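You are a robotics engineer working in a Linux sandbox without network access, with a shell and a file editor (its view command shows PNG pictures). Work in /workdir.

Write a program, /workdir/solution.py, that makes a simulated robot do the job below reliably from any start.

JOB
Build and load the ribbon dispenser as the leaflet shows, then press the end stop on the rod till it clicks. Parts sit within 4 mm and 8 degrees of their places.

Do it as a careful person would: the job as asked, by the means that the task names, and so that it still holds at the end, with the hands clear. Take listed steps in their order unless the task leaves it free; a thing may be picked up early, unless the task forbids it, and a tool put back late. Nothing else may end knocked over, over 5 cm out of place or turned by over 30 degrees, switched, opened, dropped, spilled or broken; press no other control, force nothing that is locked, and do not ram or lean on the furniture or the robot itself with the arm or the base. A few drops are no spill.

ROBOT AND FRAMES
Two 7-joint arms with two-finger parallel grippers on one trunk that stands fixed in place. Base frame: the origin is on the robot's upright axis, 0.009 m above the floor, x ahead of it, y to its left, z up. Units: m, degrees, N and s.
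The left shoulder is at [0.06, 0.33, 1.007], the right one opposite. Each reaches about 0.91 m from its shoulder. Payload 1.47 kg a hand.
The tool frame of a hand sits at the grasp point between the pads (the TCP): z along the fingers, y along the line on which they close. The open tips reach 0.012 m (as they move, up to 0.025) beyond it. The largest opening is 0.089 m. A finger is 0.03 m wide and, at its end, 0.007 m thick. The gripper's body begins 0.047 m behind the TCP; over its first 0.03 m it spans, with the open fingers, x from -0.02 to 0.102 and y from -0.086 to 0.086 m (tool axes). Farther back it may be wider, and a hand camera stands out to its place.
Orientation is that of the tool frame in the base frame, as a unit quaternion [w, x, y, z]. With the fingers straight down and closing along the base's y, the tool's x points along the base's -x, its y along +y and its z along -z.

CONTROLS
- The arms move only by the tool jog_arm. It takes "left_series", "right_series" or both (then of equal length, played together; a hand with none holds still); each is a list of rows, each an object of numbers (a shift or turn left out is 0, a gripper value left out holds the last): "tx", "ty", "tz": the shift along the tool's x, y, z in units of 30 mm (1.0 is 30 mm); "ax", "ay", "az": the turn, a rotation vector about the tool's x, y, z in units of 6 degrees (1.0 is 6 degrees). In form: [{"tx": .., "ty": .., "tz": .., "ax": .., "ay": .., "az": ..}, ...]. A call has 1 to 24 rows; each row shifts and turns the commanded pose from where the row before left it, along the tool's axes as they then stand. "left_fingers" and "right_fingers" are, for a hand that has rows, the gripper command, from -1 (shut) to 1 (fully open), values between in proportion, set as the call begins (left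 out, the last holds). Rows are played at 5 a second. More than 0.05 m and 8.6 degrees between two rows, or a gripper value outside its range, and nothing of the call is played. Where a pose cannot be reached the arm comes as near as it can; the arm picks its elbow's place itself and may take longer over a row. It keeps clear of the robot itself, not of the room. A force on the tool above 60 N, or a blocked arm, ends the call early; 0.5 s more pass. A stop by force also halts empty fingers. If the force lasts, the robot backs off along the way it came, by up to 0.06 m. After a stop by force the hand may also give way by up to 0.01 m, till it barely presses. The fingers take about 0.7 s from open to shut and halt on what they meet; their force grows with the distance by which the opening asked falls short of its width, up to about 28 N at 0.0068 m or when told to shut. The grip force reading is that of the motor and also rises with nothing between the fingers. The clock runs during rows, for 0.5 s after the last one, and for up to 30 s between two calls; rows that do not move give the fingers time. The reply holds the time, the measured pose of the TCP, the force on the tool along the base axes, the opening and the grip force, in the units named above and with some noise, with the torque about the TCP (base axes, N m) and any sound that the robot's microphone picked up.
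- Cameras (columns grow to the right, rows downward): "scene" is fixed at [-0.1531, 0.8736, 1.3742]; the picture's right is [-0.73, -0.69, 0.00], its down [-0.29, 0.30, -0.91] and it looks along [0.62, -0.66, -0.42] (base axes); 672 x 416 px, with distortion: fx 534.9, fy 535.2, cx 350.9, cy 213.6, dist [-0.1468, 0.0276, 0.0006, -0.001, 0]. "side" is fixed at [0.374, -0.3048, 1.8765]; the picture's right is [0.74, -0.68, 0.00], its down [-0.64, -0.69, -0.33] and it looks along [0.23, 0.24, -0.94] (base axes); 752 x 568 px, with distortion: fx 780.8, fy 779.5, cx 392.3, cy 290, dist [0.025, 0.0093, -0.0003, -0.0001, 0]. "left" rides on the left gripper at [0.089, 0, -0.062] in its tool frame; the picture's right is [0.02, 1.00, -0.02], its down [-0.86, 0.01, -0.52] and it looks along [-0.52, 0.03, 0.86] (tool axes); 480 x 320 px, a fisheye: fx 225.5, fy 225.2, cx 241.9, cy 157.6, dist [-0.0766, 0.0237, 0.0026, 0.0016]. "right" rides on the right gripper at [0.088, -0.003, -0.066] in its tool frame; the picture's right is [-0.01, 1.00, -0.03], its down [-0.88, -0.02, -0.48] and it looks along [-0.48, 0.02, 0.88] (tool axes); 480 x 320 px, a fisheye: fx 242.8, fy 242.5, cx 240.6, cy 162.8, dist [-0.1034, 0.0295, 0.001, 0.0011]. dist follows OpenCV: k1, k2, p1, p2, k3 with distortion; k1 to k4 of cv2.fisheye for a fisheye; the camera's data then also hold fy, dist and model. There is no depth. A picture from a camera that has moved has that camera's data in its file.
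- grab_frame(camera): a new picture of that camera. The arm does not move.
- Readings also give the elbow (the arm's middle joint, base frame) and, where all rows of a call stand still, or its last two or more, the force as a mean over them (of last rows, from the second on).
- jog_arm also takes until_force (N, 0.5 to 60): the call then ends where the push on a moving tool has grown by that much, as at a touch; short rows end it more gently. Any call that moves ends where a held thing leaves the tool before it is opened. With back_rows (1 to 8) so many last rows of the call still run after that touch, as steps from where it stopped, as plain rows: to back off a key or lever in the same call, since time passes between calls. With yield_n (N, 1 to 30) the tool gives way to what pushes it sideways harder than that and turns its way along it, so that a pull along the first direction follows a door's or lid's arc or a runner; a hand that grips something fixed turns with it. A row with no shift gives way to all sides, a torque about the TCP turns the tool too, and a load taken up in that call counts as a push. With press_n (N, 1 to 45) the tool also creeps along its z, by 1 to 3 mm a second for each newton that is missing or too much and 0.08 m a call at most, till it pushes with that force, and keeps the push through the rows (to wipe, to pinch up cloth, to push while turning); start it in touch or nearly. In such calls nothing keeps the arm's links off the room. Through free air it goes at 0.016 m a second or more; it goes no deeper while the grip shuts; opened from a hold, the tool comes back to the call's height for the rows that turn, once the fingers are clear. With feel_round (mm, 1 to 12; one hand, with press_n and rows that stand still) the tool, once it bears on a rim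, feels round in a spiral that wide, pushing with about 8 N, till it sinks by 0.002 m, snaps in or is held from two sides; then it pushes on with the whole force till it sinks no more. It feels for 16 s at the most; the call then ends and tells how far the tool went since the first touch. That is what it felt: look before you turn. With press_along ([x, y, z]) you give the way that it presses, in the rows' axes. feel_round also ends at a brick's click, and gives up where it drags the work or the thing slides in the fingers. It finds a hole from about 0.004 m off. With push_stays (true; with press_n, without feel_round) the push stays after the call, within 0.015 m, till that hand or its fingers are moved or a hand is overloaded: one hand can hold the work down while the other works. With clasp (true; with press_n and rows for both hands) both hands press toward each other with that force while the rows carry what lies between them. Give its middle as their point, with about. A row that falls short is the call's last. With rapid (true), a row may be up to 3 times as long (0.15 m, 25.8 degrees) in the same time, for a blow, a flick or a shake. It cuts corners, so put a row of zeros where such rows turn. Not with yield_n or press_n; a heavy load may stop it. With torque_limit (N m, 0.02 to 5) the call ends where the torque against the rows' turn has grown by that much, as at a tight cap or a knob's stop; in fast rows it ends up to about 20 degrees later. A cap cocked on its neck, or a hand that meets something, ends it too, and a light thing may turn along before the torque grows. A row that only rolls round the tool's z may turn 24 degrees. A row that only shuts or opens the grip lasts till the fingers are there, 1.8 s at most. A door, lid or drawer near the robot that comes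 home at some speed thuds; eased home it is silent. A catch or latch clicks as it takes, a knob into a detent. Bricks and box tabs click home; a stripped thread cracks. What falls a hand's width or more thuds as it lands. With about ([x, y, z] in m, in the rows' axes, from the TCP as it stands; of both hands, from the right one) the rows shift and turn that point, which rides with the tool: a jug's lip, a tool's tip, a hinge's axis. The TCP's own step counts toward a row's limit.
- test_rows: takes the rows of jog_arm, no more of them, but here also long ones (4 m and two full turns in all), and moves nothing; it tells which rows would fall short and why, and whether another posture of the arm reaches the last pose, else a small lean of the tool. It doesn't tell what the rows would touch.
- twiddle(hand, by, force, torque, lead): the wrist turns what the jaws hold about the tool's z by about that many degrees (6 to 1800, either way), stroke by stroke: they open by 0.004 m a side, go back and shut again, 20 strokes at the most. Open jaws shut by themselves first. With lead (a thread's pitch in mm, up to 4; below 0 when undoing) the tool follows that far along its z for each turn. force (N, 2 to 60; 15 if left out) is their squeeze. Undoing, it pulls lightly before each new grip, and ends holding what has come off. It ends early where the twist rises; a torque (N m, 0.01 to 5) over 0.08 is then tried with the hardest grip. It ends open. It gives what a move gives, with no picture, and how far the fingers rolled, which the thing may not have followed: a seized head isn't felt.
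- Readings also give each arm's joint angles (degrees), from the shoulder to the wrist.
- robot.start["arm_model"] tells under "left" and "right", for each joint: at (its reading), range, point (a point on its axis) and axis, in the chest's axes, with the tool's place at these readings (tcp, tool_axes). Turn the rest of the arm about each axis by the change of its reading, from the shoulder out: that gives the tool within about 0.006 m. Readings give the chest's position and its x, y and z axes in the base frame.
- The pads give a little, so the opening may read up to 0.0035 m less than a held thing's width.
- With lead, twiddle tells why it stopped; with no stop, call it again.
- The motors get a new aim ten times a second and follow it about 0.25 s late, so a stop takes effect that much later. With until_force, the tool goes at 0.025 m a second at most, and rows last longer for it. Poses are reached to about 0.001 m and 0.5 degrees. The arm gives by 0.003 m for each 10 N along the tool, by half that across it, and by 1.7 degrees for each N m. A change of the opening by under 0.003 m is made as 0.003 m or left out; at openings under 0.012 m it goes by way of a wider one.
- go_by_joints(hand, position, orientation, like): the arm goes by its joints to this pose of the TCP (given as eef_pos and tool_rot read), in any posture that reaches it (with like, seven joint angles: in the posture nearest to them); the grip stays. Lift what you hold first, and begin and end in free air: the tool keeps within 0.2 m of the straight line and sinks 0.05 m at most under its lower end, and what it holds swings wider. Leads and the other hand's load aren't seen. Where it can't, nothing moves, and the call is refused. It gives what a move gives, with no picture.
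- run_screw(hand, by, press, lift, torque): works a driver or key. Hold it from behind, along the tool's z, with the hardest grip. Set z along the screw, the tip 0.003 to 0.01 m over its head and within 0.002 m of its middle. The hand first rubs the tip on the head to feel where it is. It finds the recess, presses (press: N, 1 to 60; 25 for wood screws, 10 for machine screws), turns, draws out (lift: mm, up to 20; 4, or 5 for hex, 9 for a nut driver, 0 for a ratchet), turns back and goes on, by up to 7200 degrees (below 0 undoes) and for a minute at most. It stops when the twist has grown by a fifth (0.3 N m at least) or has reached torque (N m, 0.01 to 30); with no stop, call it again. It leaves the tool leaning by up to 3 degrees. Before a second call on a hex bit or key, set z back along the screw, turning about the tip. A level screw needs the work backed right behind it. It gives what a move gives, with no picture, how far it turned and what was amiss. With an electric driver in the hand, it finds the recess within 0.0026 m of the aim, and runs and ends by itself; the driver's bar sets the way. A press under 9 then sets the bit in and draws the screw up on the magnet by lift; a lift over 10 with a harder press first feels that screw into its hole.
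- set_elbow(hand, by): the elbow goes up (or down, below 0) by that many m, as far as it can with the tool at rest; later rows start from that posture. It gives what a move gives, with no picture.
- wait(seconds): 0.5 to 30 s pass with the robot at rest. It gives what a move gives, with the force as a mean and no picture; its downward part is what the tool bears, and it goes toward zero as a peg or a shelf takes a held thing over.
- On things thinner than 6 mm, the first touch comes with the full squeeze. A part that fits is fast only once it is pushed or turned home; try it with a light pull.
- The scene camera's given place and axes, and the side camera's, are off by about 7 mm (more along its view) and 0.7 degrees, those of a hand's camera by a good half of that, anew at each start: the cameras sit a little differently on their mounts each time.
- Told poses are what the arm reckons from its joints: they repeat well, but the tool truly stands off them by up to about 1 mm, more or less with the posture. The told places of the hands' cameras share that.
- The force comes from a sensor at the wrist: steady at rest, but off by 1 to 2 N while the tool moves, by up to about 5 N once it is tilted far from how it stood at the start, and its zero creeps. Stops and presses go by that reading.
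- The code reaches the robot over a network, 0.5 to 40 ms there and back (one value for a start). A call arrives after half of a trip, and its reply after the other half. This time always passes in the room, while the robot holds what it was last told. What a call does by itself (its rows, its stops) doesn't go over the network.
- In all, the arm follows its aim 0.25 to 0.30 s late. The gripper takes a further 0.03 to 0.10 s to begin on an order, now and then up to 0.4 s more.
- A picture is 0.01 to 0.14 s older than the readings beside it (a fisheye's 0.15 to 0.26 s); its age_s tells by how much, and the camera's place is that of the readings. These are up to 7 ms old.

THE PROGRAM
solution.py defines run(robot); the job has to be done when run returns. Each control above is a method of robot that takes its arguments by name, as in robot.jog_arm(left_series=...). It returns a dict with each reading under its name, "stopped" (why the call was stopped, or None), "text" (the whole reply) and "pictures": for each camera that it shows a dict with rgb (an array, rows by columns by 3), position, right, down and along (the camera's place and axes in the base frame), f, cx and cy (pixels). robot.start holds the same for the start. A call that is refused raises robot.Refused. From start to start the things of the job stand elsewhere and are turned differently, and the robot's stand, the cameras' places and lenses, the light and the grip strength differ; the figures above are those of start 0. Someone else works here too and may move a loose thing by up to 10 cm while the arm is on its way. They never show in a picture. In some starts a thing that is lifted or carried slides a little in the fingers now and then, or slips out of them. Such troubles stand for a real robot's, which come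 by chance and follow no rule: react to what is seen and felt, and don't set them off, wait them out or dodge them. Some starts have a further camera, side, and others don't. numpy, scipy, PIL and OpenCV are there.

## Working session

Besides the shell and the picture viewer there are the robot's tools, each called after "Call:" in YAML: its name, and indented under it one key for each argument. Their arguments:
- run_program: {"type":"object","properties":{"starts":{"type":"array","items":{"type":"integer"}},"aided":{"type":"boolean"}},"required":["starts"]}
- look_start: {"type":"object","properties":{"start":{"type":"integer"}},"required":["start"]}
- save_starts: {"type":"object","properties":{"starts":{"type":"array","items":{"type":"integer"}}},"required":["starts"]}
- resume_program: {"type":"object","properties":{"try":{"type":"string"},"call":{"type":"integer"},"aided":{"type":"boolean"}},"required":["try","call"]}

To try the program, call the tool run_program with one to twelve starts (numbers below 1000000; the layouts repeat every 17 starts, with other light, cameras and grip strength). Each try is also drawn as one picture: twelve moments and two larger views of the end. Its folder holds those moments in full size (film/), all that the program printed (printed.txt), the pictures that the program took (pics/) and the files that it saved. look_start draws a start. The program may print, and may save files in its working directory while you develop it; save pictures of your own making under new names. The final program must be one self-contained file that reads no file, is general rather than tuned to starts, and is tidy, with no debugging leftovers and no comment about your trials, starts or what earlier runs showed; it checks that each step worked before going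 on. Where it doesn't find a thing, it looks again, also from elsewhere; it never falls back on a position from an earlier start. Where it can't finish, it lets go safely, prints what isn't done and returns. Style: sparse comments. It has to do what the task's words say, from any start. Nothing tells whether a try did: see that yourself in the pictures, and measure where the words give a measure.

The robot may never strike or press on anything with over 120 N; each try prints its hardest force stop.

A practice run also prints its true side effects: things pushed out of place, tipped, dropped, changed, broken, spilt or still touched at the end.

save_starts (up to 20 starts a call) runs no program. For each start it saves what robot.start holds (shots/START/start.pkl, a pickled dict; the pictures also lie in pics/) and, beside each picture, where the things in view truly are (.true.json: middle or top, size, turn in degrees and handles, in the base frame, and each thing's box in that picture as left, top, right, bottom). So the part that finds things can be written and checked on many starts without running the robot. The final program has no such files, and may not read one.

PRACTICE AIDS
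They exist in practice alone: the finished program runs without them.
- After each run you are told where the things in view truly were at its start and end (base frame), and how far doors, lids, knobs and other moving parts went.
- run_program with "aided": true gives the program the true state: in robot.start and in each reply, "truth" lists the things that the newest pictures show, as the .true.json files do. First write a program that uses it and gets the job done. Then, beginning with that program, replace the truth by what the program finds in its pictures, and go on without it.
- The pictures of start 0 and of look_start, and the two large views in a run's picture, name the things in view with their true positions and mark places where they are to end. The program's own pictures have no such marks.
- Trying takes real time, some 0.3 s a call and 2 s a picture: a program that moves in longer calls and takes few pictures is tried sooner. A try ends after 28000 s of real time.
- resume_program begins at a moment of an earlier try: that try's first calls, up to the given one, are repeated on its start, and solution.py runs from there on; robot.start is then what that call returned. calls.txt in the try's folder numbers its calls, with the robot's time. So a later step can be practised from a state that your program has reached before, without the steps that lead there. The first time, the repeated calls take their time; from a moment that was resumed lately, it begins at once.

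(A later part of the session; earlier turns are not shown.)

```bash
cd /workdir; cat src/80_hands.py src/60_arm.py
```

```text
# ---------------------------------------------------------------- looking and handling

TRACK = {BASE: (5, 5, 0.5, 0, 0, 3), DIVIDER: (2, 2, 0.5, 0.5, 0.5, 3), REEL: (3, 3, 0.7, 0, 1, 6),
         ROD: (4, 2, 0.7, 0, 0.3, 1), STOP: (4, 6, 0.7, 0, 1, 10)}
SLIP = {DIVIDER: (0, 5, 5, 10, 0, 0), REEL: (0, 5, 5, 0, 0, 0), ROD: (3, 2, 5, 0, 3, 1), STOP: (4, 0, 3, 0, 5, 1)}
SLIDE = 16.0


class Hands:
    """Moves the arms about the scene, keeps the scene up to date, and takes and sets down parts."""

    def __init__(self, link):
        self.link, self.scene, self.planner = link, None, None

    def travel(self, arm, goal, opening=OPEN):
        """Take an empty hand to a pose, over the top of everything."""
        table = self.scene.table
        near = norm((goal - arm.aim)[:3, 3]) < 130 and norm(six_of(inv(goal) @ arm.aim)[3:]) < 20
        start, end = (arm.raised(pose, table + (100 if near else 160)) for pose in (arm.aim, goal))
        self.make_room(arm, [*arm.path(start, end, 100), goal])
        if start[2, 3] > arm.aim[2, 3]:
            arm.move(shift(z=min(LIFT, (start - arm.aim)[2, 3])) @ arm.aim)
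        if near:
            arm.move(end, opening=opening)
        else:
            if not arm.is_at(start):
                arm.move(start)
            arm.swing(end)
        arm.move(goal, opening=opening)
        self.confirm(arm, goal)

    def confirm(self, arm, goal):
        for _ in range(2):
            if not arm.is_at(goal):
                log('  off goal', arm.name, six_of(inv(goal) @ arm.pose), self.link.reply['stopped'])  #D
                arm.aim = arm.pose
                arm.move(goal, 25)
        if not arm.is_at(goal):
            arm.aim = arm.pose
            raise Trouble(f'the {arm.name} hand did not get to its pose')

    def go_home(self, arm):
        if not arm.is_at(arm.home):
            if self.scene:
                arm.move(arm.raised(arm.aim, self.scene.table + 160))
            arm.swing(arm.home)

    def make_room(self, arm, poses):
        if arm.other.held is None and min(arm.gap(pose, arm.other.aim) for pose in poses) < 15:
            self.go_home(arm.other)

    def look(self, arm, target, bearing, slant, distance, later=()):
        """A list with a picture of the target, empty if no such view can be had."""
        pose = arm.viewpoint(target, bearing, slant, distance, self.scene.table + 100,
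                             [arm.other.aim, *later] if arm.other.held else later)
        if pose is None:
            log('  no view', arm.name, target)  #D
            return []
        if not arm.is_at(pose):
            with contextlib.suppress(Trouble):
                self.travel(arm, pose)
        return [arm.snap()]

    def nearest_arm(self, point):
        return min((arm for arm in self.link.arms if arm.held is None), key=lambda arm: norm(point - arm.shoulder))

    def look_round(self, point, distance, arm=None):
        arm = arm or self.nearest_arm(point)
        ahead = heading(point - arm.shoulder)
        views = (-65, 28), (0, 15), (65, 28)
        return sum((self.look(arm, point, ahead + bearing, slant, distance) for bearing, slant in views), [])

    def look_over(self):
        """Pictures of the whole table, taken from high above it."""
        shots, arms = [], [arm for arm in self.link.arms if arm.held is None]
        for arm in sorted(arms, key=lambda arm: -arm.side * arm.aim[1, 3]):
            self.go_home(arm)
        for arm in arms:
            for x, y, bearing, slant, distance in ((680, 0, -50, 25, 370), (660, 150, 40, 15, 350), (730, 230, 0, 40, 430),
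                                                   (660, 330, -60, 15, 350), (660, 480, 40, 15, 350)):
                target = np.array([x, y * arm.side, 720])
                pose = arm.viewpoint(target, bearing * arm.side, slant, distance, 930, [arm.other.aim])
                if pose is not None:
                    arm.swing(pose)
                    shots.append(arm.snap())
            self.go_home(arm)
        return shots

    def track(self, body, shots, enough=GOOD):
        """Update a body that is about where it was; False if it is not there."""
        others = self.scene.hiding(body.shape)
        match = self.scene.match(body, (1, 2, 2, 3, 1, 1) if body.has_fallen else TRACK[body.shape], shots, others)
        if body.shape is BASE and match.rating < SURE:
            others = [other for other in others if other is not body]
            match = best_of([match] + [fit(body.at(body.pose @ shift(x, y) @ turn('z', yaw)), TRACK[BASE], shots, others)
                                       for x, y, yaw in grid(span(9, 9), span(9, 9), span(5, 5))])
        log('  track', body.name, round(match.rating, 2), match.centre - body.centre, 'true err', true_err(match))  #D
        if match.rating > enough:
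            self.scene.update(body, match.pose)
        return match.rating > enough

    def find_again(self, body):
        """Look for a thing around its last place, then all over the table."""
        scene, body.lost, body.way_known = self.scene, True, False
        last = np.r_[body.centre[:2], scene.table + 20]
        places = [last, None, last]
        for _ in range(6):
            if not places:
                break
            around = places.pop(0)
            shots = self.look_over() if around is None else self.look_round(around, 250 if places else 210)
            match = self.review(body, shots, around)
            close = around is not None and norm((match.centre - around)[:2]) < 70
            if close and match.rating > (SURE if places else GOOD):
                scene.update(body, match.pose @ turn('z', 180 * (body is scene.base and match.axis @ body.axis < 0)))
                body.lost = False
                log('  found', round(match.rating, 2), body.centre, body.axis, true_err(body))  #D
                return
            if match.rating > 0.8 * GOOD:
                spot = np.r_[match.centre[:2], last[2]]
                places = places[:-1] + [spot] if close else [spot, *places]
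        raise Trouble(f'the {body.name} was not found')

    def review(self, body, shots, around):
        """The best match for a lost thing; its neighbours are brought up to date on the way."""
        scene, layers = self.scene, Layers(shots, around)
        lost = [other for other in scene.bodies if other.lost or other in scene.with_load(body)]
        near = [other for other in (scene.base, *scene.parts) if around is not None and norm(other.centre - around) < 120
                and other not in (*lost, *scene.fitted, *(arm.held for arm in self.link.arms))]
        shifted = [other for other in near if not self.track(other, shots) and other is not scene.base]
        for other in list(shifted):
            match = scene.search(other.name, layers, lost + shifted)
            log('  shifted', other.name, round(match.rating, 2), match.centre - other.centre, match.axis)  #D
            if match.rating > SURE:
                other.pose, other.way_known = match.pose, False
                shifted.remove(other)
        match = scene.search(body.name, layers, lost + shifted)
        log('  review', body.name, [(round(m.rating, 2), m.centre, m.axis[2].round(1)) for m in scene.last[:3]])  #D
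        return match

    def take(self, part, make_plan):
        """Look at the part from just above, grip it and lift it; returns the plan followed."""
        for _ in range(4):
            plan, planned = make_plan(), part.pose
            if plan is NO_PLAN:
                self.find_again(part)
                raise Trouble(f'no way was found to take the {part.name}')
            arm, grip = plan.arm, plan.grip
            log(' take', part.name, arm.name, round(plan.cost, 2), 'w', round(grip.width), 'yaw', round(arm.split(plan.pick)[0]), round(arm.split(plan.goal @ grip.pose)[0]), 'tilt roll', np.degrees(np.arcsin(plan.pick[2, :2])), plan.goal[:3, 3])  #D
            self.travel(arm, arm.raised(plan.pick, part.centre[2] + (140 if part.shape in (BASE, ROD) else 90)))
            if not self.track(part, [arm.snap()]):
                self.find_again(part)
            if norm((part.pose - planned)[:3, 3]) < 4 and part.axis @ planned[:3, 0] > 0.98:
                break
        else:
            raise Trouble(f'the {part.name} was not seen clearly')
        pick = self.follow_part(part, planned) @ plan.pick
        up, top = way_out(pick), part.outer(part.shape.corners)[:, 2].max()
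        rise = min(LIFT, top + 12 - apply(pick, [(-15, 0, 25), (15, 0, 25)])[:, 2].min())
        arm.move(shift(z=LIFT - rise) @ frame(up * rise) @ pick, opening=grip.opening, rest=3)
        unloaded = arm.read('contact_force')[2]
        arm.settle(frame(up * rise) @ pick)
        if not arm.move(frame(-up * rise) @ arm.aim, 5, until_force=4) and part.has_fallen and part.shape is DIVIDER:
            arm.move(frame(-up * 5 * (grip.width > 30)) @ arm.aim, 1.5, until_force=3)
        log('  down', six_of(inv(pick) @ arm.pose), bool(self.link.reply['stopped']))  #D
        self.planner.misses.append(pick)
        if not arm.is_at(pick, 6):
            arm.move(frame(up * rise) @ pick, 10)
            part.lost = True
            raise Trouble(f'the fingers met something beside the {part.name}')
        if self.link.reply['stopped']:
            arm.move(arm.aim @ shift(z=tip_reach(grip.opening) - tip_reach(grip.width) - 0.3))
        arm.fingers(0, rest=4)
        hold, found = inv(grip.pose), inv(arm.pose) @ part.pose
        hold[(0, 2), 3] = found[(0, 2), 3]
        arm.held, arm.hold, arm.width = part, hold, grip.width
        log('  gripped', round(arm.opening, 1), round(grip.width, 1))  #D
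        self.check_grip(arm)
        if not self.scene.is_threaded(part):
            self.check_grip(arm, arm.move(frame(up * 25) @ arm.aim, 8, rest=3))
            log('  weight', round(unloaded - arm.read('contact_force')[2], 2))  #D
        self.planner.misses.pop()
        return plan

    @staticmethod
    def follow_part(part, planned):
        """The motion from where a part was thought to be to where it is, leaving out a round part's spin."""
        if part.shape in (BASE, DIVIDER):
            return part.pose @ inv(planned)
        return motion(np.r_[part.centre, np.degrees(np.cross(planned[:3, 0], part.axis))]) @ frame(-planned[:3, 3])

    def check_grip(self, arm, stopped=None):
        self.scene.update(arm.held, arm.pose @ arm.hold)
        if abs(arm.opening - arm.width) > 3:
            log('  LOST', arm.held.name, arm.opening, arm.held.centre, self.link.sounds)  #D
            raise Trouble(f'the {arm.held.name} is not in the fingers')
        if stopped:
            raise Trouble(f'the hand was stopped: {stopped}')

    def carry(self, arm, goal, above):
        """Bring the held part over its goal, just high enough to clear things should it slide."""
        part, scene, pivot = arm.held, self.scene, arm.hold[:3, 3]
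        end, skin = goal @ inv(arm.hold), apply(arm.hold, part.shape.skin * part.scale)
        outline = np.vstack([skin, skin - SLIDE * arm.aim[2, :3], HOUSING, gripper_shape(round(arm.width)).skin])
        routes = []
        for height, first in itertools.product((38, 52, 70, 83, 93, 110), (0, 0.5, 1)):
            a, b = (shift(z=max(least, scene.table + height - apply(pose, skin)[:, 2].min())) @ pose
                    for pose, least in ((arm.aim, 0), (end, above)))
            across = apply(b, pivot) - apply(a, pivot)
            stations = a, frame(across * first) @ a, frame(across * (first - 1)) @ b, b
            way = [pose for leg in zip(stations, stations[1:]) for pose in arm.path(*leg, 22, pivot)]
            points = np.vstack([apply(pose, outline) for pose in way])
            gap = min(scene.clearance(points, part), self.link.off_page(points).min() - 3)
            routes.append((max(9 - gap, 0) + 10 * sum(arm.solve(pose) is None for pose in way[::2]), a, b, way))
            if routes[-1][0] == 0:
                break
        fault, a, b, way = min(routes, key=lambda route: route[0])
        if fault: log('  route', fault)  #D
        self.make_room(arm, [*way[::2], end])
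        self.check_grip(arm, self.link.follow({arm: arm.path(arm.aim, a, 20) + way}))
        self.confirm(arm, b)
        self.check_grip(arm)

    def guide(self, arm, pose, step=10.0, **options):
        """Move the held part to a pose; True if a force stopped it."""
        stopped = arm.move(pose @ inv(arm.hold), step, arm.hold[:3, 3], **options)
        self.check_grip(arm)
        return bool(stopped)

    def release(self, arm, margin=8.0):
        if arm.held:
            self.scene.update(arm.held, arm.pose @ arm.hold)
        arm.held = None
        arm.fingers(arm.opening + margin)
        arm.move(frame(way_out(arm.aim) * 45) @ arm.aim, 12)

    def set_down(self, arm, goal):
        part = arm.held
        self.carry(arm, goal, 20)
        self.guide(arm, shift(z=20) @ goal)
        self.guide(arm, shift(z=-4) @ goal, 2, until_force=3)
        log('  set down', part.centre - goal[:3, 3])  #D
        self.release(arm, 12)
        self.scene.update(part, goal)
        self.check(arm, part)

    def check(self, arm, part):
        """Look at a part that was just let go."""
        base = self.scene.base
        self.travel(arm, arm.raised(arm.aim, self.scene.table + 140))
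        shots = [arm.snap()]
        for body in (base, part) if part in self.scene.fitted else [part]:
            if not self.track(body, shots):
                self.find_again(body)

    def watch(self, arm, target, views, later=()):
        """Measure the base, and the part in the fingers, with both cameras; False if the base had moved away."""
        scene, part, base = self.scene, arm.held, self.scene.base
        shots = []
        for bearing, slant, distance in views:
            shots += self.look(arm.other, target, heading(base.axis) + 90 - bearing * arm.other.side, slant, distance,
                               [pose @ inv(arm.hold) for pose in later])
        shots.append(arm.snap())
        self.check_grip(arm)
        match = fit(part, SLIP[part.shape], shots, scene.bodies)
        if match.rating < SURE:
            turned = [arm.pose @ shift(x, 0, 18 + z) @ turn('y', angle) @ shift(z=-18) @ arm.hold
                      for x, z, angle in grid(span(7, 7), (0, 7, 14), span(30, 15 if part.shape is not ROD else 5))]
            others = [body for body in scene.bodies if body is not part]
            slipped = best_of([fit(part.at(pose), SLIP[part.shape], shots, others) for pose in turned])
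            match = slipped if slipped.rating > match.rating + 0.06 else match
        expected, part.pose = part.pose, match.pose
        if in_place := self.track(base, shots):
            play = {shot.play: np.repeat((0.5, 0.05) if shot.camera is arm.camera else (1.5, 0.15), 3) for shot in shots}
            moved = base.at(base.pose)
            adjust({moved: TRACK[BASE], part: SLIP[part.shape], **play}, shots, scene.bodies[1:])
            scene.update(base, moved.pose)
        part.pose = self.follow_part(part, expected) @ expected
        log('  watch', round(match.rating, 2), 'in hand', six_of(inv(expected) @ part.pose), 'base', true_err(base), 'part', true_err(part))  #D
        arm.hold = inv(arm.pose) @ part.pose
        if not in_place:
            self.find_again(base)
        return in_place

    def is_free(self, arm):
        """Whether the part in the fingers can be carried off."""
        scene, part = self.scene, arm.held
        if abs(arm.opening - arm.width) > 3:
            return scene.gaps(part.outer(part.shape.skin), part).min() > 4
        return part not in scene.fitted and not scene.is_threaded(part)

    def let_go(self):
        """Put down what the hands hold, on the bare table if possible, and raise them."""
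        self.link.call('wait', seconds=1.0)
        for arm in self.link.arms:
            arm.aim = arm.aim if arm.is_at(arm.aim) else arm.pose
        for arm in sorted(self.link.arms, key=lambda arm: arm.held is not None):
            part, planner = arm.held, self.planner
            if part and arm.opening > 3 and self.is_free(arm):
                arm.width = arm.opening
                grip = Grip(0, inv(arm.hold), arm.width, min(arm.width + 12, OPEN))
                goals = [(3 - 3 * pose[2, 2], pose) for spot in planner.free_spots(part) for pose in planner.stages(part, spot)]
                _, goal = planner.best_goal(arm, part, grip, arm.aim, goals, LIMIT)
                if goal is not None:
                    with contextlib.suppress(Trouble):
                        self.set_down(arm, goal)
            if arm.held:
                part.lost = True
                if arm.opening > 3:
                    arm.move(shift(z=-120) @ arm.aim, 5, until_force=3)
            if arm.held or self.scene and arm.aim[2, 3] < self.scene.table + 90:
                self.release(arm)


# ---------------------------------------------------------------- arms

OPEN = 89.0
UPPER_ARM, FOREARM, WRIST = np.array([(53.0, 0, 293), (-78, 0, 342.5), (-76, 0, 247)])
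LENS = shift(89, 0, -63) @ turn('y', -30) @ turn('z', 90)
HAND_BALLS = np.array([(0, 0, 0, 28), (0, 0, -45, 45), (85, 0, -78, 38), (10, 35, -95, 48), (10, -35, -95, 48),
                       (0, 0, -160, 55), (0, 0, -240, 62)], float)


def hand(yaw, tilt=0.0, roll=0.0):
    """Fingers down and the camera on the side of `yaw`, toward which the fingers tilt."""
    return turn('z', yaw) @ turn('x', roll) @ turn('y', -tilt) @ turn('x', 180)


def turns(axis, angles):
    return Rotation.from_rotvec(np.outer(angles, np.eye(3)['xyz'.index(axis)])).as_matrix()


class Link:
    """The robot's controls and its latest readings."""

    def __init__(self, robot):
        self.robot, self.reply, self.sounds, self.page = robot, robot.start, [], None
        self.arms = self.left, self.right = Arm(self, 'left', 1), Arm(self, 'right', -1)
        self.left.other, self.right.other = self.right, self.left

    def call(self, control, **arguments):
        try:
            self.reply = getattr(self.robot, control)(**arguments)
        except self.robot.Refused as refusal:
            raise Trouble(f'{control} was refused: {refusal}') from refusal
        if self.reply.get('heard'):
            self.sounds.append(str(self.reply['heard']))
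        return self.reply['stopped']

    def off_page(self, points):
        """How far points are from the leaflet."""
        if self.page is None:
            return np.full(len(points), np.inf)
        x, y, z = apply(inv(self.page), points).T
        return np.max([abs(x) - 270, y - 330, z], axis=0)

    def follow(self, paths, opening=None, **options):
        """Lead hands along lists of poses; returns why they stopped early, if they did."""
        for start in range(0, len(next(iter(paths.values()))), 24):
            legs = {arm: [arm.aim, *path[start:start + 24]] for arm, path in paths.items()}
            for arm, leg in legs.items():
                rows = [six_of(inv(a) @ b) / (30, 30, 30, 6, 6, 6) for a, b in zip(leg, leg[1:])]
                options[arm.name + '_series'] = [dict(zip('tx ty tz ax ay az'.split(), row.tolist())) for row in rows]
                if opening is not None:
                    options[arm.name + '_fingers'] = float(np.clip(2 * opening / OPEN - 1, -1, 1))
            stopped = self.call('jog_arm', **options)
            for arm, leg in legs.items():
                arm.aim = arm.halted_at(leg[0], leg[-1]) if stopped else leg[-1]
            if stopped:
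                return stopped
        return None


class Arm:
    def __init__(self, link, name, side):
        self.link, self.name, self.side = link, name, side
        self.shoulder = np.array([60.0, 330 * side, 1007])
        self.home = shift(500, 470 * side, 980) @ hand(0, 30)
        self.camera, self.aim = Camera(), self.pose
        self.other = self.held = self.hold = self.width = None

    def read(self, key):
        return np.asarray(self.link.reply[f'{self.name}_{key}'], float)

    @property
    def pose(self):
        return frame(self.read('eef_pos') * 1000, Rotation.from_quat(np.roll(self.read('tool_rot'), -1)).as_matrix())

    @property
    def opening(self):
        return float(self.read('gripper_width')) * 1000

    def split(self, pose):
        """The hand's yaw, unwrapped about the way the arm points, and what remains of its turn."""
        axes = pose[:3, :3] * (1, -1, -1)
        ahead = heading(apply(pose, (0, 0, -150)) - self.shoulder)
        yaw = ahead + wrap(heading((axes[0, 0] + axes[1, 1], axes[1, 0] - axes[0, 1])) - ahead)
        return yaw, six_of(frame(axes=axes) @ turn('z', -yaw))

    def solve(self, pose):
        """Joint angles with the elbow up, their strain, and the places of wrist and elbow; or None."""
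        q7 = np.radians(span(165, 3.0))
        palm = pose[:3, :3] @ turns('z', -q7 - np.pi)
        wrist = pose[:3, 3] - palm @ WRIST - self.shoulder
        upper, fore = norm(UPPER_ARM), norm(FOREARM)
        stretch = ((wrist ** 2).sum(1) - upper ** 2 - fore ** 2) / (2 * upper * fore)
        if stretch.min() > 0.97:
            return None
        q4 = np.arccos(np.clip(stretch, -1, 1)) + np.arctan2(*UPPER_ARM[::2]) - np.arctan2(*FOREARM[::2])
        bent, seen = turns('y', -q4) @ UPPER_ARM + FOREARM, np.einsum('nji,nj->ni', palm, wrist)
        sine = -seen[:, 1] / bent[:, 0]
        q5 = np.arcsin(np.clip(sine, -1, 1))
        q6 = np.arctan2(np.cos(q5) * bent[:, 0], bent[:, 2]) - np.arctan2(seen[:, 0], seen[:, 2])
        top = palm @ turns('y', -q6) @ turns('z', -q5) @ turns('y', -q4)
        q1, q3 = np.arctan2(top[:, 1, 2], top[:, 0, 2]), np.arctan2(top[:, 2, 1], -top[:, 2, 0])
        joints = wrap(np.degrees(np.c_[q1, np.arccos(top[:, 2, 2].clip(-1, 1)), q3, q4, q5, q6, q7]))
        joints[:, ::2] *= -self.side
        flipped = abs(joints[:, 2]) > 100
        joints[flipped, :3] = wrap(joints[flipped, :3] * (1, -1, 1) + (180, 0, 180))
        strain = (top[:, 2, 1] ** 2 + 0.3 * q5 ** 2 + 5 * np.maximum(stretch - 0.6, 0) ** 2
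                  + 3 * np.maximum(abs(q7) - 2.3, 0) ** 2)
        strain[(stretch > 0.97) | (abs(sine) > 0.97) | (joints[:, 5] < -85) | (abs(joints[:, 1]) > 90)] = np.inf
        k = np.argmin(strain)
        if np.isinf(strain[k]):
            return None
        return joints[k], strain[k], self.shoulder + wrist[k], self.shoulder + top[k] @ UPPER_ARM

    def strain(self, *poses):
        total = 0.0
        for pose in poses:
            solution = self.solve(pose)
            if solution is None or (self.link.off_page(apply(pose, HAND_BALLS[:, :3])) < HAND_BALLS[:, 3]).any():
                return np.inf
            total += solution[1]
        return total

    def balls(self, pose):
        balls = np.c_[apply(pose, HAND_BALLS[:, :3]), HAND_BALLS[:, 3]]
        solution = self.solve(pose)
        return balls if solution is None else np.r_[balls, np.c_[np.linspace(*solution[2:], 5), np.full(5, 70)]]

    def gap(self, pose, other_pose):
        mine, theirs = self.balls(pose)[:, None], self.other.balls(other_pose)
        return (norm(mine[..., :3] - theirs[:, :3], axis=2) - mine[..., 3] - theirs[:, 3]).min()

    def path(self, start, goal, step=40.0, pivot=(0, 0, 0)):
        """Poses that take the hand's point `pivot` straight to its goal."""
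        (yaw0, lean0), (yaw1, lean1) = self.split(start), self.split(goal)
        a, b = apply(start, pivot), apply(goal, pivot)
        angle = abs(yaw1 - yaw0) + norm(lean1 - lean0)
        count = 1 + int(max((norm(b - a) + np.radians(angle) * norm(pivot)) / step, angle / 8))
        return [frame(a + (b - a) * t) @ motion(lean0 + (lean1 - lean0) * t) @ turn('z', yaw0 + (yaw1 - yaw0) * t)
                @ turn('x', 180) @ frame(np.negative(pivot)) for t in np.arange(1, count + 1) / count]

    def halted_at(self, start, goal):
        way = unit(goal[:3, 3] - start[:3, 3])
        on_line = frame(start[:3, 3] + way * (way @ (self.pose - start)[:3, 3]), goal)
        return on_line if self.is_at(on_line) else self.pose

    def is_at(self, pose, within=3.0):
        error = six_of(inv(pose) @ self.pose)
        return norm(error[:3]) < within and norm(error[3:]) < within / 2

    def move(self, goal, step=40.0, pivot=(0, 0, 0), rest=0, **options):
        return self.link.follow({self: self.path(self.aim, goal, step, pivot) + [goal] * rest}, **options)

    def settle(self, goal):
        """Move through free air and take out what the joints' friction leaves over."""
        self.move(goal, 20, rest=1)
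        for _ in range(2):
            if norm((self.pose - goal)[:3, 3]) > 0.5 and self.is_at(goal):
                self.move(frame(0.8 * (goal - self.pose)[:3, 3]) @ self.aim, rest=1)

    def swing(self, goal):
        """Go by the joints into an easy posture, or in a straight line where that is refused."""
        solution, quaternion = self.solve(goal), np.roll(Rotation.from_matrix(goal[:3, :3]).as_quat(), 1)
        posture = {'like': solution[0].tolist()} if solution else {}
        try:
            self.link.call('go_by_joints', hand=self.name, position=(goal[:3, 3] / 1000).tolist(),
                           orientation=quaternion.tolist(), **posture)
        except Trouble:
            log('swing refused', self.name, goal[:3, 3])  #D
            self.move(goal)
        self.aim = goal if self.is_at(goal) else self.pose

    def raised(self, pose, height):
        """The pose at that height or above, drawn in toward the shoulder as far as the reach demands."""
        pose = shift(z=max(0.0, height - pose[2, 3])) @ pose
        inward = unit((self.shoulder - pose[:3, 3]) * (1, 1, 0))
        return next((frame(inward * k) @ pose for k in range(0, 100, 15) if self.solve(frame(inward * k) @ pose)), pose)

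    def fingers(self, opening, rest=3):
        self.link.follow({self: [self.aim] * rest}, opening)
        return self.opening

    def snap(self):
        self.link.call('wait', seconds=0.6)
        picture = self.link.robot.grab_frame(camera=self.name)['pictures'][self.name]
        return Shot(picture, self.camera, [Body(gripper_shape(round(arm.opening)), arm.pose) for arm in self.link.arms])

    def viewpoint(self, target, bearing, slant, distance, floor, other_poses=()):
        """A pose from which the camera looks toward `bearing`, `slant` off the vertical, at the target."""
        choices = []
        for swerve, lean, back in itertools.product(span(60, 15), span(30, 10), (0, 30, 60, 100)):
            way = hand(bearing + swerve, slant + lean)[:3, 2]
            right, down, along = (way @ STANCES[:, :3, :3] @ LENS[:3, :3]).T
            origins = target - way * (distance + back) - STANCES[:, :3, :3] @ LENS[:3, 3]
            cost = ((swerve / 30) ** 2 + (lean / 14) ** 2 + back / 40 + (right / 0.5) ** 2 + ((down + 0.1) / 0.25) ** 2
                    + (wrap(STANCE_ANGLES[:, 0] - heading(target - self.shoulder)) / 110) ** 2
                    + (STANCE_ANGLES[:, 2] / 45) ** 2)
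            fit = np.flatnonzero((along > 0.8) & (abs(down + 0.12) < 0.3) & (origins[:, 2] > floor))
            choices += [(cost[k], origins[k], k) for k in fit[np.argsort(cost[fit])[:40]]]
        best, least = None, np.inf
        for cost, origin, k in sorted(choices, key=lambda choice: choice[0]):
            if cost + 0.2 > least:
                break
            pose = frame(origin, STANCES[k])
            cost += self.strain(pose)
            if cost < least and self.solve(pose)[2][2] > floor and all(self.gap(pose, other) > 25 for other in other_poses):
                best, least = pose, cost
        return best


STANCE_ANGLES = grid(span(135, 15), np.arange(0, 81, 10), span(30, 15))
STANCES = np.array([hand(*angles) for angles in STANCE_ANGLES])
```

```bash
cd /workdir; cat src/50_scene.py src/55_read.py; cat dev/lab.py; cat /tmp/t3.py; cat dev/build.sh dev/sum.sh dev/ed.py
```

```text
# ---------------------------------------------------------------- the scene

SHAPES = {'base': BASE, 'divider': DIVIDER, 'rod': ROD, 'stop': STOP, **dict.fromkeys(HUES, REEL)}
STANDING = {BASE: ([0], 3), DIVIDER: ([31.7, AXLE], 6), REEL: ([30, AXLE], 12),
            ROD: ([18, 9, AXLE], 1.5), STOP: ([15, AXLE], 20)}
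SPREAD = {BASE: (4, 4, 1, 0, 0, 2), DIVIDER: (2, 4, 5, 1, 2, 5), REEL: (4, 4, 5, 0, 4, 12),
          ROD: (6, 3, 7, 0, 4, 1.5), STOP: (4, 4, 6, 0, 5, 30)}
TOLERANCE = {DIVIDER: (3.5, 7), REEL: ((6, 4, 4), 10), ROD: ((6, 4, 4), 3), STOP: ((9, 5, 5), 20)}
GOOD, SURE = 0.45, 0.58


class Scene:
    """Where the table, the leaflet and the things are."""

    def __init__(self, cloud, shots):
        x, y, z = cloud.T
        low = (abs(x - 630) < 190) & (abs(y) < 650) & (abs(z - 730) < 130)
        if low.sum() < 10:
            raise Trouble('the table was not found')
        self.table, self.parts = np.percentile(z[low], 25) - 3, []
        layers = Layers(shots)
        self.base = self.largest(layers, BASE, (4, 4, 6, 0, 0, 2, 3), (0.95, 1, 1.05))
        self.table, self.scale, self.base.name = self.base.centre[2], self.base.scale, 'base'
        self.trays = [self.largest(layers, shape, (4, 4, 1, 0, 0, 2, 1), [self.scale]) for shape in TRAYS]
        self.leaflet = self.find_leaflet(cloud)
        self.page = leaflet_frame(self.leaflet, self.table)
        self.front, self.room = self.find_room(Layers(shots, least=0.85))

    @property
    def bodies(self):
        return [self.base, *self.trays, *self.parts]

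    @property
    def fitted(self):
        return [part for part in self.parts if (abs(self.offset(part, 0)) < (126, 7, 7)).all()]

    def hiding(self, shape):
        """What may stand between a camera and a part of this shape."""
        return self.bodies + [Body(LOAD, self.base.pose, self.scale)] * (shape is ROD)

    def gaps(self, points, *without):
        """The distances from the points to the table and to each thing near them."""
        near = [body for body in self.bodies if norm(points - body.centre, axis=1).min() < body.shape.reach + 40]
        return np.array([points[:, 2].min() - self.table]
                        + [body.distance(points).min() for body in near if body not in without])

    def clearance(self, points, moving):
        return min(self.gaps(points, *self.with_load(moving))[1:], default=40.0)

    def with_load(self, body):
        return [body, *self.fitted] if body is self.base else [body]

    def update(self, body, pose):
        change = pose @ inv(body.pose)
        for moved in self.with_load(body):
            moved.pose = change @ moved.pose

    def seat(self, along, base_pose=None):
        """A pose on the rod's line."""
        return (self.base.pose if base_pose is None else base_pose) @ shift(along * self.scale, 0, AXLE * self.scale)

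    def named(self, name):
        return [part for part in self.parts if part.name == name]

    def offset(self, part, along):
        return apply(inv(self.seat(along)), part.centre)

    def is_seated(self, part, along):
        within, askew = TOLERANCE[part.shape]
        return (abs(self.offset(part, along)) < within).all() and abs(part.axis @ self.base.axis) > np.cos(np.radians(askew))

    def is_threaded(self, part):
        """Whether this is the rod, with some of its shaft in the base."""
        shaft = apply(inv(self.seat(0)), part.outer(spots((ROD_TIP, KNOB_START), 0, 0)))
        return part.shape is ROD and part.axis @ self.base.axis > 0.97 and (abs(shaft) < (BASE_END, 6, 6)).all(1).any()

    def match(self, body, spread, shots, others):
        """Fit a thing to the pictures; a rod that reaches far into the base lies in its holes and shows little."""
        def is_deep():
            return body.shape is ROD and body.axis @ self.base.axis > 0.97 and (abs(self.offset(body, 0)) < (60, 14, 14)).all()

        others = [other for other in others if other is not body]
        if not is_deep():
            body = fit(body, spread, shots, others)
        if is_deep():
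            along = max(self.offset(body, 0)[0] / self.scale, ROD_SEAT)
            body = fit(body.at(self.seat(along)), (5, 0.7, 0.7, 0, 0.1, 0.1), shots, others)
            body.rating *= 1.5
        return body

    def largest(self, layers, shape, spread, scales):
        found = []
        for scale in scales:
            for guess in layers.candidates(Body(shape, shift(z=self.table), scale), range(0, 180, 3), 2):
                shots = best_views(guess.centre, layers.shots)
                found.append(best_of([fit(guess.at(guess.pose @ turn('z', flip)), spread, shots) for flip in (0, 180)]))
                found[-1].rating *= guess.rating
        return best_of(found)

    def find_leaflet(self, cloud):
        """The points of the plane that leans back behind the work."""
        points = cloud[(abs(cloud[:, 0] - 980) < 250) & (abs(cloud[:, 2] - self.table - 170) < 150)]
        points, best = points[abs(points[:, 1]) < 750], cloud[:0]
        for a, b, c in np.random.default_rng(0).choice(points, (400, 3)) if len(points) else ():
            normal = unit(np.cross(b - a, c - a))
            near = points[abs((points - a) @ normal) < 4]
            if abs(normal[0]) > 0.4 and len(near) > len(best):
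                best = near
        if len(best) < 12:
            raise Trouble('the leaflet was not found')
        return best

    def find_room(self, layers):
        """The table's front edge, and a lookup of how far a point is from it and from things not of the job."""
        field = fft.ifft2(layers.spectrum('edges', round(self.table))).astype(np.complex64)
        corners = np.vstack([body.outer(body.shape.corners) for body in self.bodies])
        (_, right), (back, left) = corners[:, :2].min(0), corners[:, :2].max(0)
        y, lines = np.arange(right, left, 4), grid(np.arange(360, 700, 2), span(0.4, 0.005))
        lines = lines[(lines[:, :1] + lines[:, 1:] * corners[:, 1] < corners[:, 0] + 5).all(1)]
        spots = np.dstack(np.broadcast_arrays(lines[:, :1] + lines[:, 1:] * y, y))
        front, slope = lines[np.argmin(sample(field.real.copy(), layers.cells(spots)).mean(1))]
        x, y = np.indices(layers.size) * layers.CELL + layers.corner[:, None, None]
        free = (blur(abs(field), 2) < 0.22).astype(np.uint8)
        for body in self.bodies:
            outline = body.outer(body.shape.corners + 25 * np.sign(body.shape.corners))
            cv2.fillConvexPoly(free, cv2.convexHull(layers.cells(outline).astype(np.int32)), 1)
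        free &= (x > front + slope * y + 10) & (x < back) & (y > right) & (y < left)
        room = cv2.distanceTransform(free, cv2.DIST_L2, 5) * layers.CELL
        self.dbg = room  #D
        return (slope, front), lambda points: sample(room, layers.cells(points)[None])[0]

    def learn_colours(self, shots):
        """Take each camera's white from the leaflet's paper and its wood colour from the trays."""
        floor = np.vstack([tray.outer(grid(span(75, 15), span(90, 15), [6])) for tray in self.trays])
        for camera in {shot.camera for shot in shots}:
            own = [shot for shot in shots if shot.camera is camera]
            paper = np.vstack([sample(cv2.dilate(shot.image, np.ones((7, 7))), shot.project(self.leaflet[None]))[0]
                               [shot.sees(self.leaflet)] for shot in own])
            if len(paper):
                camera.white = np.median(paper / paper.mean(1, keepdims=True), 0)
            wood = np.hstack([shot.tones(shot.project(floor[None]))[1, 0, shot.sees(floor)] for shot in own])
            camera.wood = max(0.18, float(np.median(wood)))

    def is_on_table(self, body):
        across, _, before = apply(inv(self.page), body.centre)
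        return (body.centre[0] > np.polyval(self.front, body.centre[1]) and (before > 12 or abs(across) > 300)
                and body.outer(body.shape.corners)[:, 2].min() > self.table - 6)

    def search(self, name, layers, lost=()):
        """The best match for the named thing that overlaps nothing known."""
        shape = SHAPES[name]
        others = [body for body in self.hiding(shape) if body not in lost]
        solid = [body for body in others if body.shape is not LOAD and (shape is not ROD or body in self.trays)]
        likely = [body for body in lost if body.name == name]
        likely += [body.at(self.seat(ROD_SEAT)) for body in likely if shape is ROD]
        matches = [self.match(body, SPREAD[shape], best_views(body.centre, layers.shots), others) for body in likely]
        heights, step = STANDING[shape]
        stances = [(shift(z=height * self.scale), np.arange(0, 360 if shape is ROD else 180, step), SPREAD[shape])
                   for height in heights[:None if lost else 1]]
        tips_over = shape in (DIVIDER, REEL, STOP)
        if tips_over:
            stances += [(shift(z=height + shape.corners[:, 0].max()) @ turn('y', 90),
                         range(0, 360, 12) if shape is DIVIDER else [0], (6, 4, 4, 6, 12, 12))
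                        for height in ((3, 20, 40, 60) if lost else [3])]
        alike = [body.centre for body in others if body.name == name]
        for pose, yaws, spread in stances:
            guesses = layers.candidates(Body(shape, shift(z=self.table) @ pose, self.scale, name), yaws, len(alike) + 7)
            guesses = [guess for guess in guesses if self.is_on_table(guess)
                       and all(norm((guess.centre - centre)[:2]) > 8 for centre in alike)][:4]
            for guess in guesses:
                if guess.rating > 0.6 * guesses[0].rating:
                    shots = best_views(guess.centre, layers.shots)
                    matches += [self.match(guess.at(guess.pose @ turn('z', spin)), spread, shots, others)
                                for spin in ((0, 60, 120) if shape is STOP else [0])]
        kept = distinct(filter(self.is_on_table, matches), solid)
        if tips_over and kept and kept[0].rating < SURE:
            doubtful = [(match, best_views(match.centre, layers.shots, 3)) for match in kept]
            doubtful.sort(key=lambda pair: -pair[0].rating - tint_of(*pair, []))
            matches += [tumble(match, shots, others, self.is_on_table) for match, shots in doubtful[:3]]
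            kept = distinct(filter(self.is_on_table, matches), solid)
        self.last = kept  #D
        return kept[0] if kept else Body(shape, self.trays[shape is not REEL].pose, self.scale, name)


def distinct(matches, others):
    kept = []
    for match in sorted(matches, key=lambda match: -match.rating):
        flesh = match.outer(match.shape.flesh)
        if all((other.distance(flesh) < -1).mean() < 0.2 for other in others + kept):
            kept.append(match)
    return kept


def leaflet_frame(points, table):
    """Origin on the lower edge, x to the reader's right, y up the page, z toward the reader."""
    middle = np.percentile(points, (2, 98), axis=0).mean(0)
    normal = np.linalg.svd(points - points.mean(0), full_matrices=False)[2][2]
    normal *= -np.sign(normal[0])
    right = unit(np.cross(UP, normal))
    up = np.cross(normal, right)
    middle -= normal * (normal @ (middle - points.mean(0)))
    return frame(middle + up * (table - middle[2]) / up[2], np.c_[right, up, normal])


def name_hues(hues):
    _, columns = linear_sum_assignment(wrap(np.subtract.outer(hues, list(HUES.values()))) ** 2)
    return [list(HUES)[column] for column in columns]


def mean_hue(hues, weights):
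    return np.angle((weights * np.exp(1j * np.radians(hues))).sum(-1), deg=True)


def read_order(page, shots):
    """The reels' colours from left to right, and whether the leaflet's drawings agree on them."""
    points = apply(page, grid(np.arange(0, 300, 1.5), span(330, 1.5), [0])[:, (1, 0, 2)])
    total, weights = 0.0, 1e-9
    for shot in best_views(apply(page, (100, 100, 0)), shots):
        way = points - shot.pose[:3, 3]
        weight = (shot.sees(points) * (way @ page[:3, 2] * 300 / (way ** 2).sum(1)) ** 6).reshape(200, -1, 1)
        picture = sample(shot.rgb, shot.project(points).reshape(200, -1, 2)) / shot.camera.white
        total, weights = total + picture * weight, weights + weight
    mosaic = cv2.GaussianBlur((total / weights).astype(np.float32), (0, 0), 0.8, sigmaY=2)
    hue, saturation, _ = cv2.split(cv2.cvtColor(mosaic, cv2.COLOR_RGB2HSV))

    # The reels in the view from above, in the finished view and in the two loading steps.
    slots = np.arange(6)
    drawings = np.array([np.c_[(slots - 2.5) * 11.1, 0 * slots], np.c_[slots * 11.3 - 131, 21 - slots * 1.7],
                         np.c_[slots % 3 * 15.8 + slots // 3 * 100 - 120, 143 - slots % 3 * 4.2]]) / 1.5
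    anchors = grid(np.arange(hue.shape[1]), np.arange(20, 80))
    spots = np.vstack([anchors[:, None] + drawings.reshape(-1, 2) * size for size in (0.94, 0.97, 1, 1.03, 1.06)])
    score = np.zeros(len(spots))
    for wanted in HUES.values():
        look = np.exp(-(wrap(hue - wanted) / (40 if 100 < wanted < 300 else 16)) ** 2) * np.minimum(saturation, 0.6)
        seen = np.vstack([sample(look, some) for some in np.split(spots, 5)])
        score += seen.reshape(-1, 3, 6).sum(1).max(1)
    hues, strengths, _ = cv2.split(cv2.cvtColor(sample(mosaic, spots[np.argmax(score)].reshape(3, 6, 2)), cv2.COLOR_RGB2HSV))
    order = name_hues(mean_hue(hues.T, strengths.T))
    return order, sum(name_hues(row) == order for row in hues) >= 2


def contrast(body, shots, facing, dark, light, others):
    """By what share the points `dark` on a face are darker than `light`; None if it is not in view."""
    total = weights = 0.0
    points = body.outer(np.vstack([dark, light]))
    for shot in shots:
        way = body.inner(shot.pose[:3, 3]) - dark.mean(0)
        if unit(way) @ facing > 0.35 and norm(way) < 400 and shot.sees(points, others).mean() > 0.95:
            value = sample(shot.image, shot.project(points[None]))[0].mean(1)
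            weight = (way @ facing / (way @ way)) ** 4
            total += weight * (1 - value[:len(dark)].mean() / value[len(dark):].mean())
            weights += weight
    return total / weights if weights else None


def label_contrast(base, face, shots, others):
    dark, light = (grid(along, [0], span(2, 1)) + face for along in (span(22, 1), (-31, -29, 29, 31)))
    return contrast(base, shots, (0, np.sign(face[1]), 0), dark, light, others)


def hole_contrast(stop, face, shots, others):
    dark, light = (np.c_[np.zeros(24), arc(radius)] + face for radius in (1.5, 7))
    return contrast(stop, shots, np.sign(face), dark, light, others)


import glob,pickle,time,sys
def log(*a): print(*a)
def true_err(b): return None
exec(compile(''.join(open(f).read() for f in sorted(glob.glob('/workdir/src/*.py'))),'/workdir/dev/all.py','exec'))
open('/workdir/dev/all.py','w').write(''.join(open(f).read() for f in sorted(glob.glob('/workdir/src/*.py'))))
np.set_printoptions(precision=2,suppress=True,linewidth=170)
cv2.setNumThreads(1)
def tcp_of(r,h):
    q=r[h+'_tool_rot']; return frame(np.array(r[h+'_eef_pos'])*1000,Rotation.from_quat([*q[1:],q[0]]).as_matrix())
_g={}
def gshape(w):
    w=round(w)
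    if w not in _g: _g[w]=gripper_shape(w)
    return _g[w]
def load(run,idx=None):
    D=pickle.load(open(f'/workdir/runs/{run}/shots.pkl','rb')); cams={h:Camera() for h in('left','right')}; S=[]
    for i,d in enumerate(D):
        if idx is not None and i not in idx: continue
        s=Shot(d,cams[d['cam']],[Body(gshape(d['read'][h+'_gripper_width']*1000),tcp_of(d['read'],h)) for h in cams]); s.d=d; s.i=i; s.tag=d['tag']; S.append(s)
    return S,cams
def truth_bodies(S):
    out=[]
    T=[t for s in S for t in s.d['truth'] or []]; sc=[t['size'][0]/.198 for t in T if t['name']=='dispenser base']; sc=sc[0] if sc else 1
    for t in T:
        b=truth_body(t,sc)
        if b and not any(o.name==b.name and (b.name!='divider' or norm(o.centre-b.centre)<8) for o in out): out.append(b)
    return out
def truth_body(t,sc):
    c=np.array(t['centre'])*1000.; n=t['name']; y=t['yaw']; z0=t['foot_top_z'][0]*1000
    if n=='dispenser base': b=Body(BASE,frame([c[0],c[1],(z0+c[2]-28*sc)/2],turn('z',y)),sc,'base')
    elif n=='divider': b=Body(DIVIDER,frame(c+[0,0,-(DIVIDER_FOOT+DIVIDER_TOP)/2*sc],turn('z',y)),sc,'divider')
    elif 'ribbon' in n: b=Body(REEL,frame(c,turn('z',y)),sc,n.split()[0])
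    elif n=='dispenser rod': b=Body(ROD,frame(c,turn('z',y)),sc,'rod')
    elif n=='end stop': b=Body(STOP,frame(c,turn('z',y)),sc,'stop')
    elif 'tray' in n: b=Body(TRAYS[n!='reel tray'],frame([c[0],c[1],z0],turn('z',y)),sc,n)
    else: return None
    b.t=t; return b
def draw(s,B,k=3,box=None,dots=True,found=False):
    im=cv2.resize(s.rgb[:,:,::-1],None,fx=k,fy=k,interpolation=cv2.INTER_CUBIC); allp=[]
    for b in B:
        p,t=s.outline(b,[o for o in B if o is not b])
        if len(p)==0: continue
        uv=s.project(p); allp.append(uv)
        if dots:
            for u in (uv+.5)*k-.5: cv2.circle(im,(int(round(u[0])),int(round(u[1]))),1,(255,0,0),-1)
    if box:
        c=(np.vstack(allp[:1]).min(0)+np.vstack(allp[:1]).max(0))/2*k if allp else np.array([240,160])*k
        im=cv2.getRectSubPix(im,box,(float(int(c[0]))+.5,float(int(c[1]))+.5))
    cv2.putText(im,f'{getattr(s,"i","")} {getattr(s,"tag","")}',(4,16),0,.5,(0,0,255),1)
    return im
def sheet(ims,n,name='a'):
    ims=list(ims)
    while len(ims)%n: ims.append(ims[0]*0)
    cv2.imwrite(f'/workdir/v/{name}.png',np.vstack([np.hstack(ims[i:i+n]) for i in range(0,len(ims),n)]))
R12=[f'012_start{n}' for n in (20,21,22,23,24,25,26,27,28,29,32,35)]
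R13=['013_start21','013_start26','013_start27']
def survey(run):
    S,cams=load(run,list(range(13))+[15,16,17,21] if run[:3]=='012' else list(range(25)))
    f=f'/tmp/cal_{run}.pkl'
    try: P,cloud=pickle.load(open(f,'rb'))
    except Exception: cloud=calibrate(S,list(cams.values())); P=[c.pose for c in cams.values()]; pickle.dump((P,cloud),open(f,'wb'))
    for c,p in zip(cams.values(),P): c.pose=p
    return S,cams,cloud
def scene_of(run):
    S,cams,cloud=survey(run); f=f'/tmp/sc_{run}.pkl'
    try:
        d=pickle.load(open(f,'rb')); sc=Scene.__new__(Scene); sc.parts=[]; sc.base=Body(BASE,*d[0],'base'); sc.trays=[Body(s,*x) for s,x in zip(TRAYS,d[1:])]; sc.table=sc.base.centre[2]; sc.scale=sc.base.scale; sc.leaflet=sc.find_leaflet(cloud); sc.front=(0,400); sc.page=leaflet_frame(sc.leaflet,sc.table)
    except FileNotFoundError:
        sc=Scene(cloud,[s for s in S if s.tag=='survey']); pickle.dump([(b.pose,b.scale) for b in sc.bodies],open(f,'wb'))
    sc.learn_colours(S); return S,cams,sc
def replay(run,calls=None):
    """shots with the cameras and beliefs that the program had"""
    D=pickle.load(open(f'/workdir/runs/{run}/shots.pkl','rb')); S=[]; cams={h:Camera() for h in('left','right')}
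    for h,c in cams.items(): c.pose,c.white,c.wood=D[-1]['cams'][h]
    shapes={**SHAPES}
    for i,d in enumerate(D):
        if calls is not None and not any(a<=d['call']<=b for a,b in [c if isinstance(c,tuple) else (c,c) for c in calls]): continue
        s=Shot(d,cams[d['cam']],[Body(gshape(d['read'][h+'_gripper_width']*1000),tcp_of(d['read'],h)) for h in cams]); s.d=d; s.i=d['call']; s.tag=d['tag']
        s.B=[Body(shapes[n] if n else TRAYS[k-1],p,sc,n) for k,(n,p,sc) in enumerate(d['belief'])]
        s.T=[b for b in (truth_body(t,s.B[0].scale if s.B else 1) for t in d['truth'] or []) if b]
        s.tcp=tcp_of(d['read'],d['cam']); S.append(s)
    return S
def nm(L,n): return [b for b in L if b.name==n][0]
def scene_from(B,run=None):
    sc=Scene.__new__(Scene); m=list(pickle.load(open(f'/workdir/runs/{run}/marks.pkl','rb')).values())[-1]; sc.page=m['page']; R=m['room'].astype(np.float32); L=Layers([]); sc.base,sc.trays,sc.parts,sc.front=B[0],B[1:3],B[3:],(0,400); sc.table=B[0].centre[2]; sc.scale=B[0].scale; sc.room=lambda p:sample(R,L.cells(p)[None])[0]; sc.front=m.get('front',(0,400)); return sc
exec(open('/workdir/dev/lab.py').read())
import types
run='016_start0'
S=replay(run,[(310,338)])[-3:]; sc=scene_from(S[0].B,run)
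job=Job(types.SimpleNamespace(start=S[0].d['read'])); job.scene=sc; link=job.link; link.page=sc.page; P=job.planner=Planner(link,sc)
def show(tag,f):
    t=time.time(); p=f()
    print(tag,round(time.time()-t,1),'s',None if p is NO_PLAN else (round(p.cost,2),p.arm.name,round(p.grip.width),np.degrees(np.arcsin(p.pick[2,:2])),p.goal[:3,3],p.goal[2,:3]))
T=[b for s in S for b in s.T if b.name=='divider']
p=max(sc.named('divider'),key=lambda p:0 if p in sc.fitted else min(norm(p.centre-b.centre) for b in T))
p.pose=sc.search('divider',Layers(S,p.centre),[p]).pose
for d in sc.named('divider'):
    if d not in sc.fitted: show(f'div {d.axis[2]:.1f}',lambda:P.next_move(d,sc.seat(0),None))
for c in ('red','blue'): show(c,lambda:P.next_move(sc.named(c)[0],sc.seat(46),None))
rod,stop=sc.named('rod')[0],sc.named('stop')[0]
for k in range(2):
    show('rod',lambda:P.next_move(rod,sc.seat(ROD_SEAT),[link.right])); rod.pose=rod.pose@turn('z',180)
    show('stop',lambda:P.next_move(stop,sc.seat(STOP_SEAT),[link.left])); stop.pose=stop.pose@turn('z',180)
show('rod relay',lambda:P.relay(rod,sc.seat(ROD_SEAT),[link.right]))
stop.pose=stop.pose@shift(0,30,0)@turn('y',90); show('stop fallen',lambda:P.next_move(stop,sc.seat(STOP_SEAT),[link.left]))
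r=sc.named('red')[0]; r.pose=sc.trays[0].pose@shift(0,0,FLOOR+8.7)@turn('y',90); show('reel flat',lambda:P.next_move(r,sc.seat(46),None))
t=time.time(); pl=P.base_places(); print(len(pl),[(round(c,2),q[:2,3],round(heading(q[:3,0]))) for c,q in pl[:3]],time.time()-t)
show('base',lambda:P.plan(sc.base,pl[:12],fitting_grips(sc.base)))
job.order=list(HUES); print([s[0] for s in job.remaining()])
cd /workdir
if [ "$1" = final ]; then cat src/*.py | grep -v '#D$' > solution.py; else cat src/*.py dev/rec.py $1 > solution.py; fi
python -m py_compile solution.py && wc -l solution.py
# sum.sh RUNPREFIX: one-line-per-event summary
for d in /workdir/runs/$1_*; do echo "## $(basename $d) $(tail -1 $d/log.txt)"; grep -E "TROUBLE|LOST" $d/log.txt | sed 's/array//g; s/  */ /g; s/TROUBLE the//; s/ is not in the fingers/ gone/' | grep -v LOST | cut -c1-60 | tr '\n' ';' | cut -c1-${W:-420}; echo; done
def sub(p,old,new,count=1):
    p='/workdir/src/'+p+'.py' if '/' not in p else p
    s=open(p).read(); assert s.count(old)>=1,('missing',old[:60]); assert count!=1 or s.count(old)==1,('many',old[:60])
    open(p,'w').write(s.replace(old,new))
def between(p,a,b,new):
    p='/workdir/src/'+p+'.py' if '/' not in p else p
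    s=open(p).read(); i=s.index(a); j=s.index(b,i+1) if b else len(s)
    open(p,'w').write(s[:i]+new+s[j:])
```

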